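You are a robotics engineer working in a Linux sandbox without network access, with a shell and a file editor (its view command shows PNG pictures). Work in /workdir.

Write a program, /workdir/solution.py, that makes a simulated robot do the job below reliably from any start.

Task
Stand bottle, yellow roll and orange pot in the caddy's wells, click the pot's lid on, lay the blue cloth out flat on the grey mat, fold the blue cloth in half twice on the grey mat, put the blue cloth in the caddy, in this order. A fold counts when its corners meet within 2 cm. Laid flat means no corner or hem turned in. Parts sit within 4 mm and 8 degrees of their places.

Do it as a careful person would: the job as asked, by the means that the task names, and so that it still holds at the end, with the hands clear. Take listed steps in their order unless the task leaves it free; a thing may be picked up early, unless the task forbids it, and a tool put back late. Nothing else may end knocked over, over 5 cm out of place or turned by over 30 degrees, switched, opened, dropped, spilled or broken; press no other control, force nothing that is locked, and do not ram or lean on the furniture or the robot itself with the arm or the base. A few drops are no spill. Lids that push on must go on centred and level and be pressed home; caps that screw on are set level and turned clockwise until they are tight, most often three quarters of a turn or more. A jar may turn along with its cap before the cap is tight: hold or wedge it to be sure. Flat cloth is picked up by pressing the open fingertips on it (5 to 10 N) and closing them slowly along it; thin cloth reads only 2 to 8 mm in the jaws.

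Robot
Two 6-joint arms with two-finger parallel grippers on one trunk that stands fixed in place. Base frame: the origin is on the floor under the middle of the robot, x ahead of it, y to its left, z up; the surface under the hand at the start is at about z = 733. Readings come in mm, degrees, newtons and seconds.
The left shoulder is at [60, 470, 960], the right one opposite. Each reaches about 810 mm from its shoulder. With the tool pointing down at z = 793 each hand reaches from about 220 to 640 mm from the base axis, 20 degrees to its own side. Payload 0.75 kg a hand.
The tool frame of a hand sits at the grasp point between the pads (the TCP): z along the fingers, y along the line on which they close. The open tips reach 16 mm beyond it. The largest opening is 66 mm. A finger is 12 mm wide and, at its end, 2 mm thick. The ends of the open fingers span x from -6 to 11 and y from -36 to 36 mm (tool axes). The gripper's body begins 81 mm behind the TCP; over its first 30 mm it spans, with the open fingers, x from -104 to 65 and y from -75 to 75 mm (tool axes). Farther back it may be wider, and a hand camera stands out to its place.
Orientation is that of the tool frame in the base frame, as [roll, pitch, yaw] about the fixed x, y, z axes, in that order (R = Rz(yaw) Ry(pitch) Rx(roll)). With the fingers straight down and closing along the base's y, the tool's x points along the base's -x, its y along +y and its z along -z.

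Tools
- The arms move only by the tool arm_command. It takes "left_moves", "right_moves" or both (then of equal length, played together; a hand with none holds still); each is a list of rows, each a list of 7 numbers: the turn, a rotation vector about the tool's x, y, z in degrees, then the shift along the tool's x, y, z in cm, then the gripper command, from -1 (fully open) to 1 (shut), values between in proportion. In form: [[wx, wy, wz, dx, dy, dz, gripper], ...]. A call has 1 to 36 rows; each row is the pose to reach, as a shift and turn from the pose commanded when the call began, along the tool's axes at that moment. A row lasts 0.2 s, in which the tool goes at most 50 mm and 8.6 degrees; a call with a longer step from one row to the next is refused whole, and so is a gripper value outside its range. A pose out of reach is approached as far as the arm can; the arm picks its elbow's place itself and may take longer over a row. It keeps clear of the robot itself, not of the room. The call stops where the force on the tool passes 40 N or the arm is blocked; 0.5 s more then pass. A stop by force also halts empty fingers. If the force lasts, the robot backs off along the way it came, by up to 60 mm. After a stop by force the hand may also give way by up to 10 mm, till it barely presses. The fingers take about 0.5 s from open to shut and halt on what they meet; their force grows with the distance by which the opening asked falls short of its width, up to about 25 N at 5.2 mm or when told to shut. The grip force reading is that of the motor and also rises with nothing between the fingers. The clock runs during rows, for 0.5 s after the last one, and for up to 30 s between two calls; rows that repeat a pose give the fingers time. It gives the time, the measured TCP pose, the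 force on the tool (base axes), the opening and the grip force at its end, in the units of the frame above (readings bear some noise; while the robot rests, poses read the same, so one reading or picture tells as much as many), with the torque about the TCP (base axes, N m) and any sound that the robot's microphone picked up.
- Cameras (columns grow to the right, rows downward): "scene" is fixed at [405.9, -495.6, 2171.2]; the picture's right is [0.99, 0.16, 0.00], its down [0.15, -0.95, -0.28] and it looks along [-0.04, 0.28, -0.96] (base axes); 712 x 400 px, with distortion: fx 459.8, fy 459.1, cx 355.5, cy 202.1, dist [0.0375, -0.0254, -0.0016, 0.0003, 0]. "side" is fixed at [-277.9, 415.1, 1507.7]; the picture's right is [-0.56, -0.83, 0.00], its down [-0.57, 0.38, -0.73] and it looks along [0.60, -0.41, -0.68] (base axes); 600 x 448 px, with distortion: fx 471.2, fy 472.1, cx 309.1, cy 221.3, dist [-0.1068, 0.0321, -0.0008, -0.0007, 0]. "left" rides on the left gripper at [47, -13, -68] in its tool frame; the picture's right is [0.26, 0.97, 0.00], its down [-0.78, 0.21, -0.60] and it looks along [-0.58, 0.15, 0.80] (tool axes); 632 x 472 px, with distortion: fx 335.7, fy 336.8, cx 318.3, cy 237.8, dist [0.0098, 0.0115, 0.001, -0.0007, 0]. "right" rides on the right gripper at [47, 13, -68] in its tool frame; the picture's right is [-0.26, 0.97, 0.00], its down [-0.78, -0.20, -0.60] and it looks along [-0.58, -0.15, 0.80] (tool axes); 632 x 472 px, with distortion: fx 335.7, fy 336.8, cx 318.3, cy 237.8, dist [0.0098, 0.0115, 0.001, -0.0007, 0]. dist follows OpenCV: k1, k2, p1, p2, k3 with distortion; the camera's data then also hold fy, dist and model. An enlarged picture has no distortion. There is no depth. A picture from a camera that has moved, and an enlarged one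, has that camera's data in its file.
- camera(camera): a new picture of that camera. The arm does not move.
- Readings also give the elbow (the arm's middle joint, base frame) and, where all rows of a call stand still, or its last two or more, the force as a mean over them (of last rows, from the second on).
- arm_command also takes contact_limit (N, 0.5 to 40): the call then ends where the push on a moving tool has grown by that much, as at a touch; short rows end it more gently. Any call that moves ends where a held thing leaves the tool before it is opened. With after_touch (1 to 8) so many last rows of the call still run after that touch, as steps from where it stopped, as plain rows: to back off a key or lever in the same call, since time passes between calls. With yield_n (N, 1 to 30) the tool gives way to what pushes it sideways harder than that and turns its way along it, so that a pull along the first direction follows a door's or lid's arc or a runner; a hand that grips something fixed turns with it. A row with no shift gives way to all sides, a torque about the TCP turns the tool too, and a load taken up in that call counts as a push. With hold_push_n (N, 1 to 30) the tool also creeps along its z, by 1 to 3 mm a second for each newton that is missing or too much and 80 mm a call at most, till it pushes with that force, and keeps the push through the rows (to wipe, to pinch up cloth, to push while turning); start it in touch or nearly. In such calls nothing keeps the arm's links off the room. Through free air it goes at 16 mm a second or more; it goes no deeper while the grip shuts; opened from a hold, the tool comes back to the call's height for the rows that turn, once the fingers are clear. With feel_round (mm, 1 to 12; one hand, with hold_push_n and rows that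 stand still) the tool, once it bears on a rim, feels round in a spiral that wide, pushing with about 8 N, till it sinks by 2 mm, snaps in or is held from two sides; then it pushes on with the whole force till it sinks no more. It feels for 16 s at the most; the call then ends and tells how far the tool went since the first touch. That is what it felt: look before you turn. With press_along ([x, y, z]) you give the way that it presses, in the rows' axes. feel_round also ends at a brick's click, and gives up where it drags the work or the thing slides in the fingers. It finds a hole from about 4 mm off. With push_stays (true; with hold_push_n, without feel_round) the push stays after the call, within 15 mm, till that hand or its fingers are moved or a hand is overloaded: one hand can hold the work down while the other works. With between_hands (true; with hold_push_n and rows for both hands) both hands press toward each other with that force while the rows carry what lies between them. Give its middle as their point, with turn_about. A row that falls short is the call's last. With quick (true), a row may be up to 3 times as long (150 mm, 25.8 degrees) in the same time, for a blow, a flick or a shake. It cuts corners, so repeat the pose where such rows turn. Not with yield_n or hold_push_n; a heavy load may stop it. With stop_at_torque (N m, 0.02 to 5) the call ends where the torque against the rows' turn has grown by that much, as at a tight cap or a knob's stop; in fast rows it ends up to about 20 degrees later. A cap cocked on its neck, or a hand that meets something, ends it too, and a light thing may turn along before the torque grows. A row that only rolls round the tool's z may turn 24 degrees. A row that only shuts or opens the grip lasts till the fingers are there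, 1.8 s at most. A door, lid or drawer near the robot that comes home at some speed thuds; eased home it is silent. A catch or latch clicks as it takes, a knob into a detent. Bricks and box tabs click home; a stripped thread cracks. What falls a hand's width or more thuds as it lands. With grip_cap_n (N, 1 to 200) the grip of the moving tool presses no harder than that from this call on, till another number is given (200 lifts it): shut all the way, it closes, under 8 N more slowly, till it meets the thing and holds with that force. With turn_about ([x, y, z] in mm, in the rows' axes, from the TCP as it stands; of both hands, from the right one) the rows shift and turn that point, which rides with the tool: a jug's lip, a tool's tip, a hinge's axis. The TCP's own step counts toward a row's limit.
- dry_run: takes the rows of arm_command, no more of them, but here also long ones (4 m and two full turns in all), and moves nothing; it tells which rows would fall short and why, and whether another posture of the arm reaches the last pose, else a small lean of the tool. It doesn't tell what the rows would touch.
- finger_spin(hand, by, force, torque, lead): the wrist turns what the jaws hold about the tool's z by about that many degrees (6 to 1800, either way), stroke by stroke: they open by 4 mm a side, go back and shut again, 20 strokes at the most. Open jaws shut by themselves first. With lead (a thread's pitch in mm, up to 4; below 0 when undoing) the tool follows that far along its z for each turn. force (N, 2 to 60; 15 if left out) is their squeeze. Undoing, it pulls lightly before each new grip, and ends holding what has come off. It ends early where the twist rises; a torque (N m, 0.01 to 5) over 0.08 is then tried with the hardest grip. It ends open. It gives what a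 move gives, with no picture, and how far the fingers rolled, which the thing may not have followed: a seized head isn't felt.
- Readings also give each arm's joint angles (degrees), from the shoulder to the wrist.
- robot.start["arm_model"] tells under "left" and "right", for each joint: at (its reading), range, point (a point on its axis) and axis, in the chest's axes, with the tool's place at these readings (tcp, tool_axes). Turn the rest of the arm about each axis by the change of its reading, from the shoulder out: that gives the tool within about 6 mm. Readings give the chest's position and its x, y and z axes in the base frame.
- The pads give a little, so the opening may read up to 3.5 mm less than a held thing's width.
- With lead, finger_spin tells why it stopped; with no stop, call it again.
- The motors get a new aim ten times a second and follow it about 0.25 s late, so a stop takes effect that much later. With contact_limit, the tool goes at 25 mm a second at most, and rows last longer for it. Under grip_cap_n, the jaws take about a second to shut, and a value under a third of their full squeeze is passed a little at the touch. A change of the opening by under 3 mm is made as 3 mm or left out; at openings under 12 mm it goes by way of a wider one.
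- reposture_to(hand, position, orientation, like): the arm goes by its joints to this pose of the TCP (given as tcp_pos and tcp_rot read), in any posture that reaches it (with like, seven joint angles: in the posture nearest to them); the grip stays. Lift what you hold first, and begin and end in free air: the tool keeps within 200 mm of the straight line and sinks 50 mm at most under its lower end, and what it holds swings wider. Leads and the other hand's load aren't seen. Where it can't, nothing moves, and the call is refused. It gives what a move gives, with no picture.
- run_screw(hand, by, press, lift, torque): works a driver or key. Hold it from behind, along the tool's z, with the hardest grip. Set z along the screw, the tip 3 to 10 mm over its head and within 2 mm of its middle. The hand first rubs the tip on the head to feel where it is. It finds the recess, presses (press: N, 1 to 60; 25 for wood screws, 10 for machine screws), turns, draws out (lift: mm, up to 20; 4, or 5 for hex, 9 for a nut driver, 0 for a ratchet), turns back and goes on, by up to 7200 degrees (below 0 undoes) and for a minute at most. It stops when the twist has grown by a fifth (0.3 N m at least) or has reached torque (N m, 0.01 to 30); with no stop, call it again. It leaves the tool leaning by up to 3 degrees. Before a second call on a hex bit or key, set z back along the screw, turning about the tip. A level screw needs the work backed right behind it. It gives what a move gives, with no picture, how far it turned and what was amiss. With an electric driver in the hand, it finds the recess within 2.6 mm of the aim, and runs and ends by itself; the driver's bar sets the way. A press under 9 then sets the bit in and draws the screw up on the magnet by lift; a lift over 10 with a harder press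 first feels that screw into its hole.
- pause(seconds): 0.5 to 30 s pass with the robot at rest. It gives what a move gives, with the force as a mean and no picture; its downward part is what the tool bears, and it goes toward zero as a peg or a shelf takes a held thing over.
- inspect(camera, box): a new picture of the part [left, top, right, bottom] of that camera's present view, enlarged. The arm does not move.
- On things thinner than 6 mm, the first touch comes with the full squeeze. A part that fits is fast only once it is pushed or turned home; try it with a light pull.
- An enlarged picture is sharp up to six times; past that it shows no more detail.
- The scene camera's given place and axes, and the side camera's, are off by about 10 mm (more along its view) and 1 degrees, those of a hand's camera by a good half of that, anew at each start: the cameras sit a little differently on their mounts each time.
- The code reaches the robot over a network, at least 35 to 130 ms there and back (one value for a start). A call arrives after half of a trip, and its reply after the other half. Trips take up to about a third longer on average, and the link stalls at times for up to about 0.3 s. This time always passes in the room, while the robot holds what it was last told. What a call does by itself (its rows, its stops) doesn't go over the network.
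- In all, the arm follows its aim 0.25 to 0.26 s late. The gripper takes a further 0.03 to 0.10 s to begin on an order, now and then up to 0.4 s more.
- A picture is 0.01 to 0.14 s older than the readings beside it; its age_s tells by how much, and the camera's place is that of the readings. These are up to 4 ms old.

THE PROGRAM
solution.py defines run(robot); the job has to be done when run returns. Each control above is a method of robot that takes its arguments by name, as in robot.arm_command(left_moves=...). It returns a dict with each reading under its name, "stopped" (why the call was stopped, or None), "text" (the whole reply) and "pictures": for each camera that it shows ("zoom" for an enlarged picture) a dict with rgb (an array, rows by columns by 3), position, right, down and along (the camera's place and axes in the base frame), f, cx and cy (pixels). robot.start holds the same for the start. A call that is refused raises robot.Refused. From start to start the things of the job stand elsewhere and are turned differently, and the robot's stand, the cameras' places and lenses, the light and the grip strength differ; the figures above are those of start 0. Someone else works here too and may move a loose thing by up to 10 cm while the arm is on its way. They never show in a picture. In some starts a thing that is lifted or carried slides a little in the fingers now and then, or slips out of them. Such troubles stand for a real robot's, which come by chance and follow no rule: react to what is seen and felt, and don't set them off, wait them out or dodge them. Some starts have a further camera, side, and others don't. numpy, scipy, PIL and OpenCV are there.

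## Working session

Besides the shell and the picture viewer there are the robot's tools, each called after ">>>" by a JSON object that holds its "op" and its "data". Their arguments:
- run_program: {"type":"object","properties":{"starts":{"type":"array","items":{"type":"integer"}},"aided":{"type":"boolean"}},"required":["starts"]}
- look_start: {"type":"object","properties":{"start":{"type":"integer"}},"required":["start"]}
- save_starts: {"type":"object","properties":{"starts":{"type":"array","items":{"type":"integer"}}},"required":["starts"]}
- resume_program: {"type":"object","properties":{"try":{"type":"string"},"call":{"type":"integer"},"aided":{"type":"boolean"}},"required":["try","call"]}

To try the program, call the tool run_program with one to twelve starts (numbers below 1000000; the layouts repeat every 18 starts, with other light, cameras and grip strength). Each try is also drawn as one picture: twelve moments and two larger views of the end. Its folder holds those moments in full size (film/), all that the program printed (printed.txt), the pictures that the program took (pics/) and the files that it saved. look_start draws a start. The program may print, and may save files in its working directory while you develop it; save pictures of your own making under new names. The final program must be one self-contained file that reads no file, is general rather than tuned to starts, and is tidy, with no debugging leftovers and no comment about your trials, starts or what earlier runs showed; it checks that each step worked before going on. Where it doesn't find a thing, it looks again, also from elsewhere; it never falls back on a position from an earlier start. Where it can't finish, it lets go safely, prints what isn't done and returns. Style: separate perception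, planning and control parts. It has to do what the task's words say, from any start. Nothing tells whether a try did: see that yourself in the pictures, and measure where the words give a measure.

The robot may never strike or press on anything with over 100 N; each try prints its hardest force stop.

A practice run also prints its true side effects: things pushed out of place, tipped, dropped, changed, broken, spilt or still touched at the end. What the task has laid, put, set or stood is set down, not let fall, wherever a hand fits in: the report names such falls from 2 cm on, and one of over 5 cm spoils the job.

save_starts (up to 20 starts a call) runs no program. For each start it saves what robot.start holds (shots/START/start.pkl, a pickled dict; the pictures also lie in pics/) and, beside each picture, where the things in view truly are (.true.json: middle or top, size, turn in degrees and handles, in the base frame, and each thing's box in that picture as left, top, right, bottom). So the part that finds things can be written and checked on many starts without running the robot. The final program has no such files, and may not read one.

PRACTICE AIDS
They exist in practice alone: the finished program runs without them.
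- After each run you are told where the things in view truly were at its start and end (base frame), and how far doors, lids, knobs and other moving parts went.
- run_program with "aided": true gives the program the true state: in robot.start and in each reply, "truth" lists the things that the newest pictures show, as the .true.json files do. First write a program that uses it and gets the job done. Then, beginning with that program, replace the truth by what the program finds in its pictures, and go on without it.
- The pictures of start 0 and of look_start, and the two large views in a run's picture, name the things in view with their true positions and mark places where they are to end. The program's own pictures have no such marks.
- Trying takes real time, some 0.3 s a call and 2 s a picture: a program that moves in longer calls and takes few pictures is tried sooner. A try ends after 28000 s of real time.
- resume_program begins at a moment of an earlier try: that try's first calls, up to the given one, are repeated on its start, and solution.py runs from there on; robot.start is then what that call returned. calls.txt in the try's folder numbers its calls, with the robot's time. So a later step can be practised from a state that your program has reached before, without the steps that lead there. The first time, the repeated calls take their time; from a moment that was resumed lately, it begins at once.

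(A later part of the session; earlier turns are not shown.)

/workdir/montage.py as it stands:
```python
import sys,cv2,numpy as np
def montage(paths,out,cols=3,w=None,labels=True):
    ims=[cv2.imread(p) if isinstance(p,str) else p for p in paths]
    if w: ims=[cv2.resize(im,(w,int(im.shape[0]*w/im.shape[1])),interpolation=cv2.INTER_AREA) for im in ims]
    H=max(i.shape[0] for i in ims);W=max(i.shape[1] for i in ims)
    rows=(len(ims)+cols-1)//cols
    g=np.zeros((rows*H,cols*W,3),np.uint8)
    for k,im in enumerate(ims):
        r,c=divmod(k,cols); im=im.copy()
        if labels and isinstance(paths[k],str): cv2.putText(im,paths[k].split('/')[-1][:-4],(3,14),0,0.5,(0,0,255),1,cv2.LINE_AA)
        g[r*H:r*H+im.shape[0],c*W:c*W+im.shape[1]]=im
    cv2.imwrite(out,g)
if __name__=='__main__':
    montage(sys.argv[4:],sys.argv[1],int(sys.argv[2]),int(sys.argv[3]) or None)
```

>>> {"op": "resume_program", "data": {"try": "107_start40", "call": 605, "aided": true}}

```text
start 40: the program ran to its end; ended at 886 s after 136 calls; force stops 0; side effects: none; picture: runs/111_start40/film.png
truly, at the start (base frame, mm): caddy middle [445.0, -421.0, 745.0], turned 124.0 degrees; small cleaner bottle middle [378.0, 152.0, 782.0], turned -74.0 degrees; bag roll middle [413.0, 332.0, 772.0], turned -99.0 degrees; shard pot middle [305.0, 357.0, 760.0], turned 19.0 degrees; shard pot lid middle [272.0, 181.0, 743.0], turned -93.0 degrees; blue cloth middle [563.0, 232.0, 749.0], its own corners [[578.0, 329.0, 731.0], [577.0, 238.0, 731.0], [502.0, 91.0, 734.0], [646.0, 225.0, 732.0]], 27% lying open; grey mat top [425.0, -71.0, 733.0], turned -90.0 degrees; caddy top [474.0, -402.0, 734.0], turned 124.0 degrees
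truly, at the end (base frame, mm): caddy middle [445.0, -421.0, 745.0], turned 124.0 degrees; small cleaner bottle middle [403.0, -535.0, 786.0], turned -1.0 degrees; bag roll middle [320.0, -411.0, 776.0], turned -117.0 degrees; shard pot middle [360.0, -471.0, 764.0], turned -17.0 degrees; shard pot lid middle [360.0, -471.0, 801.0], turned -71.0 degrees; blue cloth middle [373.0, -4.0, 738.0], its own corners [[394.0, 84.0, 734.0], [418.0, 78.0, 758.0], [431.0, 80.0, 744.0], [391.0, 81.0, 736.0]], 28% lying open; grey mat top [425.0, -71.0, 733.0], turned -90.0 degrees; caddy top [474.0, -401.0, 734.0], turned 124.0 degrees
```

```bash
cd /workdir; d=$(ls -d runs/*|tail -1); grep -v LOOK $d/log.txt | cut -c1-260; python3 montage.py pics/m.png 8 195 $d/t_*.png
```

```text
far 20 3.0 lean 4 open 1.5 
  before [[18, -11, 10], [-2, -10, 0], [13, -14, 4], [12, -18, 0]] 22 
  lifted [[57, -10, 40], [36, -7, 21], [37, -19, 3], [36, -23, 0]] 47 tips [45, 2, 24] 
  after  [[22, -16, 4], [5, -10, 0], [34, -20, 3], [33, -23, 0]] 30
far 20 3.0 lean 0 open 1.9 
  before [[14, -11, 4], [-2, -3, 0], [25, -17, 3], [23, -19, 0]] 30 
  lifted [[43, -10, 19], [44, -4, 21], [48, -18, 4], [46, -22, 0]] 28 tips [45, 1, 22] 
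  after  [[14, -10, 2], [3, -5, 5], [32, -16, 3], [30, -19, 0]] 31
far 20 2.3 lean 0 open 1.5 
  before [[11, -9, 2], [0, -4, 5], [29, -16, 3], [27, -18, 0]] 31 
  lifted [[43, -11, 20], [42, -4, 19], [54, -18, 3], [52, -20, 0]] 27 tips [44, -3, 21] 
  after  [[16, -11, 2], [11, -2, 4], [37, -16, 3], [35, -18, 0]] 30
far 20 3.7 lean 0 open 0.8 
  before [[6, -14, 2], [2, -4, 4], [28, -19, 3], [25, -21, 0]] 30 
  lifted [[42, -7, 29], [23, -17, 0], [51, -24, 20], [40, -29, 0]] 36 tips [44, 1, 22] 
  after  [[12, -15, 13], [3, -14, 2], [36, -29, 2], [34, -29, 0]] 36
far 18 1.6 lean 0 open 1.5 
  before [[9, -7, 13], [0, -5, 2], [32, -21, 2], [30, -21, 0]] 36 
  lifted [[38, -5, 27], [18, -21, 0], [41, -27, 2], [38, -29, 0]] 37 tips [39, 1, 22] 
  after  [[11, -14, 14], [1, -15, 1], [40, -28, 2], [38, -29, 0]] 41
diag 22 3.0 lean 0 open 1.9 
  before [[0, 4, 14], [-7, 11, 1], [9, -26, 2], [7, -26, 0]] 41 
  lifted [[45, -1, 56], [45, 9, 42], [12, -23, 3], [8, -23, 0]] 71 tips [47, 1, 31] 
  after  [[-10, 0, 21], [-15, 14, 0], [2, -26, 2], [-1, -25, 0]] 43
diag 22 2.3 lean 0 open 1.9 
  before [[1, -1, 21], [-3, 12, 0], [14, -27, 2], [11, -26, 0]] 43 
  lifted [[44, 2, 50], [45, 13, 31], [12, -24, 3], [9, -24, 0]] 67 tips [46, 3, 28] 
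  after  [[5, -2, 24], [-2, 9, 10], [13, -27, 2], [9, -26, 0]] 41
```

View /workdir/pics/m.png

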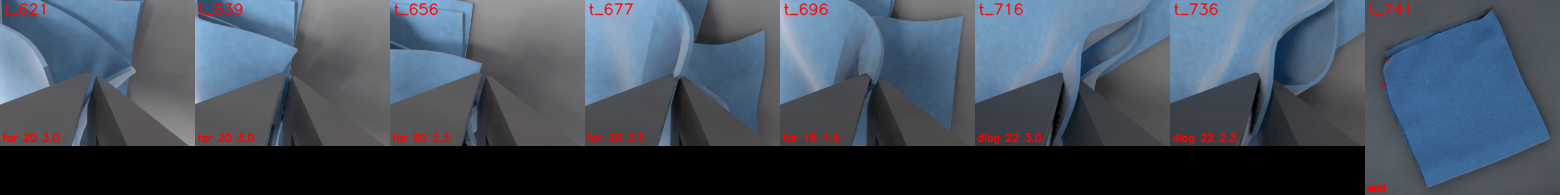

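```bash
cd /workdir && ls && wc -l src/* && diff -r src src_bak8
```

```text
build.py
cl.sh
dev
last.sh
m2.sh
montage.py
pics
runs
seq.sh
shots
solution.py
sp.sh
src
src_bak1
src_bak2
src_bak3
src_bak4
src_bak5
src_bak6
src_bak7
src_bak8
start0
    31 src/00_head.py
   208 src/10_geometry.py
   176 src/20_views.py
    49 src/22_colour.py
   170 src/25_calibration.py
   236 src/27_parts.py
   168 src/30_cloth_sight.py
   193 src/40_planning.py
   610 src/45_cloth_planning.py
   222 src/50_control.py
    62 src/60_setup.py
   329 src/70_parts.py
   248 src/80_cloth.py
    43 src/90_job.py
  2745 total
diff -r src/45_cloth_planning.py src_bak8/45_cloth_planning.py
73c73
<     """Jaws that gather all layers at a creased side of the folded cloth."""
---
>     """Jaws that gather the closed corner of the folded cloth whole."""
448,456d447
<     def plan_combing(self, arms, obstacles):
<         """Strokes that lay the cloth's own corners down again where the jaws have left them curled."""
<         strokes = []
<         for end in range(3 - self.layers):
<             way = -unit(self.outward(end) + heading(self.way))
<             plans = plan_pinches(arms[end], [(0.0, CombJaws(16.0, self.target[end], way))], bearing(-self.outward(end)), obstacles, 1)
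<             strokes += [stroke for _, stroke in plans]
<         return strokes
< 
549c540
<     """One hand takes the folded cloth where the creases of its two halves lie on each other, and draws it in over a rim.
---
>     """One hand takes the folded cloth by the corner where all layers join, and draws it in over a corner of the tray.
551c542
<     Held there, no crease can roll, so the corners stay together.
---
>     The layers line up as they trail, and the rims open out the side corners.
554,555c545,548
<     DEPTH = 30.0
<     HANGING = 150.0
---
>     DEPTH = 32.0
>     HANGING = 195.0
>     # The open corner hangs so far off the plumb line, towards the second crease.
>     SWAY = 35.0
557c550
<     WAY_IN = ((-135, 150), (-85, 122), (-25, 72), (20, 40), (42, 20), (50, 10))
---
>     WAY_IN = ((-150, 195), (-70, 150), (0, 85), (48, 45), (85, 22), (97, 9))
559c552
<     def __init__(self, pinch, caddy, way, obstacles):
---
>     def __init__(self, pinch, caddy, way, sway, obstacles):
562c555,556
<         self.places = [caddy.point(TRAY_CENTRE, FLOOR_Z + height) + at_height(beyond * heading(way), 0)
---
>         self.places = [caddy.point(TRAY_CENTRE, FLOOR_Z + height)
>                        + at_height(beyond * heading(way) - sway * np.interp(beyond, (0, 85), (1, 0)) * heading(way + 90), 0)
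564c558
<         leans = [ahead * heading(way) + aside * heading(way + 90) for ahead in (0, 12, 24) for aside in (0, 12, -12)]
---
>         leans = [ahead * heading(way) + aside * heading(way + 90) for ahead in (12, 20, 28) for aside in (0, 12, -12)]
571c565
<         return min(self.obstacles.hand_clearance(self._stop(place, self.yaw, lean)[self.arm], 20) for place in self.places[-3:])
---
>         return min(self.obstacles.hand_clearance(self._stop(place, self.yaw, lean)[self.arm], 4) for place in self.places[-3:])
576c570
<         high = self.obstacles.top(np.linspace(jaws.held + 60 * jaws.way, start, 12), 80).max() + self.HANGING
---
>         high = self.obstacles.top(np.linspace(jaws.held + 90 * jaws.way, start, 12), 60).max() + self.HANGING
578c572
<                 self._stop(at_height(jaws.held + 60 * jaws.way, high), yaw), self._stop(at_height(start, high), self.yaw)]
---
>                 self._stop(at_height(jaws.held + 90 * jaws.way, high), yaw), self._stop(at_height(start, high), self.yaw)]
585,587c579
<         poses = [stop[arm] for stop in self.way_over() + self.way_in()]
<         if not all(arm.kinematics.reaches(pose) and trunk_clearance(pose) > 0 for pose in poses):
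<             return np.inf
---
>         poses = [stop[arm] for stop in self.way_in()]
589c581
<         turn = arm.unwound(self.yaw, poses[3]) - arm.unwound(self.pinch.yaw, self.pinch.pose())
---
>         turn = arm.unwound(self.yaw, poses[0]) - arm.unwound(self.pinch.yaw, self.pinch.pose())
594c586
< def plan_stowing(arm, quad, caddy, obstacles):
---
> def plan_stowing(arm, quad, end, caddy, obstacles):
596,598c588,590
<     first, last = quad.side(0)
<     inward = left_of(unit(last - first))
<     jaws = [(0.0, WadJaws(quad.cloth.entry((first + last) / 2, inward), inward, Stowing.DEPTH))]
---
>     corner = quad.corners[3 * end]
>     inward = unit(quad.corners.mean(0) - corner)
>     jaws = [(0.0, WadJaws(quad.cloth.entry(corner, inward), inward, Stowing.DEPTH))]
600c592
<     pinches = plan_pinches(arm, jaws, arm.kinematics.azimuth(at_height(first, 0)), obstacles)
---
>     pinches = plan_pinches(arm, jaws, arm.kinematics.azimuth(at_height(corner, 0)), obstacles)
602,603c594,596
<     plans = [(cost, Stowing(pinch, caddy, wells + turn, obstacles)) for cost, pinch in each_way_round for turn in (0, 90, -90)]
<     return cheapest([NO_PLAN] + [(cost + plan.cost(), plan) for cost, plan in plans])[1]
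---
>     plans = [(cost, Stowing(pinch, caddy, wells + turn, Stowing.SWAY * (2 * end - 1), obstacles))
>              for cost, pinch in each_way_round for turn in (45, -45)]
>     return cheapest((cost + plan.cost(), plan) for cost, plan in plans)[1]
diff -r src/80_cloth.py src_bak8/80_cloth.py
43,44c43
<         if pinches != [layered]:
<             self.rig.lift_off({p.arm: p.lifted_pose() for p in pinches if p is not layered})
---
>         self.rig.lift_off({p.arm: p.lifted_pose() for p in pinches if p is not layered})
186,189c185
<         park(self.rig)
<         for stroke in fold.plan_combing(bar.arms, bar.obstacles):
<             hands.comb(stroke)
<             park(self.rig)
---
>         return dragged.max() < 8
226,227c222,223
<             stowing = plan_stowing(self.rig.right, quad, table.caddy, table.obstacles())
<             if stowing and hands.pinch([stowing.pinch], stowing.pinch):
---
>             stowing = plan_stowing(self.rig.right, quad, end, table.caddy, table.obstacles())
>             if stowing and hands.pinch([stowing.pinch]):
241c237
<             end = 0
---
>             end = uncovered_end(quad)
```

```bash
cd /workdir && cat src/00_head.py src/80_cloth.py src/90_job.py
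```

```text
"""Pack the cleaning caddy.

The bottle, the roll and the pot are stood in their wells, the lid is clicked on,
and the cloth is spread on the mat, folded twice and laid in the caddy's tray.
Lengths are in mm, angles in degrees, forces in N.
"""
import itertools
import math

import cv2
import numpy as np
from scipy import ndimage
from scipy.optimize import least_squares
from scipy.spatial.transform import Rotation

TABLE_Z = 730.0
MAT_Z = 733.0
MAT_SIDE = 370.0
TIP_REACH = 16.0
TIPS = np.array([1.1, 0.0, TIP_REACH])
PADS = np.array([1.1, 0.0, 8.0])
FULL_OPENING = 66.0
# Cuts through a finger, in tool axes: z, least and greatest x, least and greatest distance from the jaw's face.
FINGER_SECTIONS = ((TIP_REACH, -4, 6.2, 0, 2), (1, -9.3, 9.1, 0.5, 9.5), (-14, -14.5, 12, 1, 17),
                   (-30, -20.5, 15, 2, 23), (-45, -26, 18, 3, 28))


class Failure(Exception):
    """A step that could not be done."""


# =============================================================================
# Control: holding the cloth
# =============================================================================

class ClothHands:
    """Pinching, carrying, stretching and letting go of the cloth."""

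    PRESS = 6.5

    def __init__(self, rig):
        self.rig = rig

    @staticmethod
    def holds(arm):
        return arm.aim_opening < 1 and arm.opening > 0.6

    def _close(self, pinches, height):
        rig = self.rig
        rig.travel({p.arm: p.pose(CLOTH_Z + 40) for p in pinches}, height=height, opening=pinches[0].jaws.opening)
        rig.play({p.arm: [(p.arm.aim, p.jaws.opening)] for p in pinches})
        rig.touch_down({p.arm: p.pose() for p in pinches}, self.PRESS)
        for rows in (9, 4, 4):
            tracks = {p.arm: [(p.closing_pose(width), width) for width in np.linspace(p.arm.opening, 0, rows + 1)[1:]]
                      for p in pinches}
            if rig.play(tracks, hold_push_n=self.PRESS):
                break

    def _lift_all_layers(self, pinch):
        """Lift the pinch, making it anew while it leaves a layer lying; whether it came to hold them all."""
        for again in range(4):
            if again:
                self.put_back([pinch])
                self._close([pinch], 0)
            self.rig.lift_off({pinch.arm: pinch.lifted_pose()})
            if self.holds(pinch.arm) and cloth_share(self.rig.hand_view(pinch.arm), pinch.jaws.swept()) < 0.3:
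                return True
        return False

    def pinch(self, pinches, layered=None):
        """Take hold with each hand, the layered pinch leaving no layer behind; where that fails, all let go."""
        self._close(pinches, 880)
        whole = not layered or self._lift_all_layers(layered)
        if pinches != [layered]:
            self.rig.lift_off({p.arm: p.lifted_pose() for p in pinches if p is not layered})
        held = whole and all(self.holds(p.arm) for p in pinches)
        if not held:
            self.put_back(pinches)
        return held

    def put_back(self, pinches):
        self.rig.move({p.arm: shifted(p.pose(CLOTH_Z + 4, 0), at_height(p.jaws.held - p.jaws.anchor, 0)) for p in pinches},
                      speed=60, pressing=True)
        self.release([p.arm for p in pinches], -unit(sum(p.jaws.way for p in pinches) + 1e-6))

    def carry(self, stops, speed=150.0, **options):
        """Go through stops that give a pose for each arm; whether the hands still hold the cloth."""
        arms = list(stops[0])
        if not self.rig.move({arm: [stop[arm] for stop in stops] for arm in arms}, speed=speed, rest=1, **options):
            self.rig.move(stops[-1], speed=speed, rest=1, **options)
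        return all(map(self.holds, arms))

    def stretch(self, bar, middle, z, way, longest):
        """Draw the hands apart till the cloth holds them back, and leave the bar just that long."""
        rig, step, reached = self.rig, 7.0, None
        while bar.length < longest and all(map(self.holds, bar.arms)):
            bar.length += step
            rig.move(bar.poses(middle, z, way), speed=60, rest=1, pressing=True)
            before, reached = reached, norm(rig.left.tips - rig.right.tips)
            if before is not None and reached - before < 0.45 * step:
                bar.length = reached - 1.0
                break

    def release(self, arms, along, sweep=SWEEP):
        """Open so that the held hem falls on along the way, then lift the fingers off."""
        steps = ((0.1, 0, 8), (0.25, 0, 16), (0.5, 0, 30), (0.5, 0, 30), (0.8, 3, 30), (1, 14, 30), (1, 45, 40))
        self.rig.play({arm: [(within_reach(arm, shifted(arm.aim, at_height(out * sweep * along, up))), width)
                             for out, up, width in steps] for arm in arms}, pressing=True)

    def lay(self, lay, obstacles):
        """Pinch the cloth, hang it up and lay it down; False if it couldn't be pinched."""
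        if not self.pinch(lay.pinches):
            return False
        bar = Bar(lay.pinches, obstacles, None if len(lay.pinches) == 2 else lay.pinches[0].yaw + 150)
        self.carry(lay.lifting(bar), speed=200)
        self.stretch(bar, lay.start, lay.top, lay.way, lay.longest)
        self.carry(lay.stops(bar), pressing=True)
        self.release(bar.arms, lay.along)
        return True

    def comb(self, stroke):
        rig, arm, widest = self.rig, stroke.arm, stroke.jaws.opening
        rig.travel({arm: stroke.pose(CLOTH_Z + 40, 0)}, height=880, opening=0)
        rig.touch_down({arm: stroke.pose(CLOTH_Z, 0)}, 5.0)
        rig.play({arm: [(stroke.pose(CLOTH_Z + 5, width), width) for width in np.linspace(0, widest, 13)[1:]]}, hold_push_n=5.0)
        rig.lift_off({arm: stroke.pose(CLOTH_Z + 40)})

    def stow(self, stowing):
        """Take the pinched cloth to the tray and lay it down there."""
        stops = stowing.way_in()
        if self.carry(stowing.way_over(), speed=120) and self.carry(stops[:-2], speed=70):
            self.carry(stops[-2:], speed=70)
            self.rig.settle(stops[-1], 3.0, tries=2)
        self.release([stowing.arm], heading(stowing.way), -10.0)

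    def slide(self, stops):
        """Slide the cloth along under the shut fingertips."""
        rig, arms = self.rig, list(stops[0])
        rig.travel(raised(stops[0], 40 * UP), height=880, opening=0)
        rig.touch_down(raised(stops[0], 2 * UP), 3.0)
        rig.play({arm: [(shifted(stop[arm], 7 * UP), 0) for stop in stops[1:]] for arm in arms}, hold_push_n=3.0)
        rig.lift_off({arm: shifted(arm.aim, 50 * UP) for arm in arms})


# =============================================================================
# Control: spreading, folding and stowing the cloth
# =============================================================================

class ClothWork:
    def __init__(self, rig, table):
        self.rig, self.table, self.mat, self.hands = rig, table, table.mat, ClothHands(rig)

    def look(self):
        """With the arms out of the way, find the cloth and the caddy."""
        rig, mat, table = self.rig, self.mat, self.table
        park(rig)
        table.cloth_posts = []
        table.follow_caddy()
        low = np.array([205, table.caddy.point(TRAY_CENTRE)[1] - 160])
        high = mat.centre + (MAT_SIDE / 2 + WALL_BEYOND_MAT, 480)
        for camera in rig.fixed_views:
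            cloth = find_cloth(table.zone_view((low, high), camera), low, high)
            if cloth:
                return self._sight(cloth.outline.min(0) - 30, cloth.outline.max(0) + 30, camera) or cloth
        raise Failure("the cloth was not found")

    def _sight(self, low, high, camera="scene"):
        view = self.rig.close_up(box_points((low[0], high[0]), (low[1], high[1]), (CLOTH_Z, CLOTH_Z), 1000), camera)
        return find_cloth(view, low, high)

    def spread(self, turns=30):
        planner = SpreadPlanner(self.rig.arms, self.mat)
        nearly = 0
        for _ in range(turns):
            cloth = self.look()
            obstacles, stroke = self.table.obstacles(), None
            if cloth.spread > 0.93:
                quad = Quad(cloth)
                if is_flat(quad, min(nearly / 3, 1.0)) and is_on_mat(cloth, self.mat):
                    return quad
                stroke = planner.plan_combing(quad, obstacles)
                nearly += not stroke
            if stroke:
                self.hands.comb(stroke)
            else:
                lay = planner.plan(cloth, obstacles)
                planner.note(lay, self.hands.lay(lay, obstacles))
        raise Failure("the cloth could not be laid flat")

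    def _follow(self, fold, bar):
        """Let the fold's target follow the corners that the hands' cameras see; how far they have gone."""
        offsets = np.array([find_corner(self.rig.hand_view(arm), fold.target[end], heading(fold.way), fold.outward(end))
                            for end, arm in enumerate(bar.arms)])
        fold.follow(offsets)
        return np.nan_to_num(offsets)

    def _fold(self, fold):
        """Make the fold, lifting it off and laying it anew while it drags the lower layer along; whether it came out even."""
        hands = self.hands
        bar = Bar(fold.pinches, self.table.obstacles())
        hands.carry(fold.drawing_stops(bar), speed=90)
        around = np.concatenate([fold.target + 50 * fold.across, fold.target - 75 * fold.across])
        cloth = self._sight(around.min(0) - 35, around.max(0) + 35)
        if cloth:
            fold.aim_again(cloth)
        for again in range(4):
            if again:
                hands.carry(fold.arch_stops(bar)[-2::-1], speed=100, pressing=True)
            hands.carry(fold.arch_stops(bar)[:-1], speed=100, pressing=True)
            aside = self._follow(fold, bar)[fold.end, 1]
            hands.carry(fold.arch_stops(bar)[-1:], speed=60, pressing=True)
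            dragged = self._follow(fold, bar)[:, 0]
            if dragged.mean() < 4 and abs(aside) < 6:
                break
            fold.lifts += 0.6 * max(dragged.mean(), 0)
        hands.release(bar.arms, heading(fold.way))
        park(self.rig)
        for stroke in fold.plan_combing(bar.arms, bar.obstacles):
            hands.comb(stroke)
            park(self.rig)

    def _folded(self, sides):
        quad = Quad(self.look())
        return quad if is_folded(quad, sides) else None

    def fold(self, quad, layers, end):
        """Fold the near half on to the far one; the new outline if the layers came out even."""
        for _ in range(4):
            fold = Fold(quad, layers, end, self.mat)
            if not fold.plan(self.rig.arms, self.table.obstacles()):
                return None
            if self.hands.pinch(fold.pinches, fold.pinches[end] if layers == 2 else None):
                self._fold(fold)
                return self._folded((HALF_SIDE, CLOTH_SIDE / layers))
            quad = Quad(self.look())
            if not (is_flat(quad, 1.0) if layers == 1 else is_folded(quad, (CLOTH_SIDE, HALF_SIDE))):
                return None
        return None

    def turn(self, quad, end):
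        turn = plan_turn(self.rig.arms, quad, end, self.mat, self.table.obstacles())
        if not turn:
            return None
        self.hands.slide(turn.stops())
        return self._folded((CLOTH_SIDE, HALF_SIDE))

    def fold_twice(self, quad, end):
        """Fold the flat cloth in half, turn it and fold it again; the outline of the folded cloth if all came out even."""
        quad = self.fold(quad, 1, end)
        quad = quad and self.turn(quad, end)
        return quad and self.fold(quad, 2, end)

    def stow(self, quad, end):
        """Lay the folded cloth in the tray; whether it lies wholly inside and is still folded."""
        table, hands = self.table, self.hands
        for _ in range(4):
            stowing = plan_stowing(self.rig.right, quad, table.caddy, table.obstacles())
            if stowing and hands.pinch([stowing.pinch], stowing.pinch):
                if table.caddy_stayed():
                    hands.stow(stowing)
                else:
                    hands.put_back([stowing.pinch])
            quad = Quad(self.look())
            if not (is_packed(quad) and is_on_mat(quad.cloth, self.mat)):
                break
        return is_packed(quad) and overhang(quad.cloth, table.caddy) < 12

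    def pack(self, rounds=6):
        """Spread, fold and stow the cloth, beginning anew whenever a step comes out badly."""
        for _ in range(rounds):
            quad = self.spread()
            end = 0
            quad = self.fold_twice(quad, end)
            if quad and self.stow(quad, end):
                return
            print("The cloth is not neatly folded; spreading it again")
        raise Failure("the cloth would not stay neatly folded")


# =============================================================================
# The job
# =============================================================================

def let_go(rig):
    """Set down whatever the hands hold where it is, and take them away."""
    for arm in rig.arms:
        arm.start_afresh(arm.command)
        if ClothHands.holds(arm):
            down = shifted(arm.aim, UP * (CLOTH_Z + 5 - arm.tips[2]))
            rig.go(arm, within_reach(arm, down), speed=60, contact_limit=12)
            rig.set_opening([arm], min(arm.opening + 25, FULL_OPENING), pressing=True)
    park(rig)


def pack_caddy(rig, undone):
    """Do the steps in their order, striking each off the list once it is seen to be done."""
    table = Table(rig, calibrate(rig))
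    stower = Stower(rig, table)
    table.survey()
    for part in PARTS:
        stower.stow(part)
        undone.remove(part.name)
    ClothWork(rig, table).pack()
    undone.remove("cloth")
    table.survey()
    for part in PARTS:
        undone.append(part.name)
        stower.stow(part)
        undone.remove(part.name)


def run(robot):
    rig, undone = Rig(robot), [part.name for part in PARTS] + ["cloth"]
    try:
        pack_caddy(rig, undone)
        print("The caddy is packed")
    except Exception as trouble:
        print(f"Stopped: {trouble}. Not in the caddy as asked: {', '.join(undone)}")
        try:
            let_go(rig)
        except robot.Refused as refusal:
            print(f"The hands could not be taken away: {refusal}")
```

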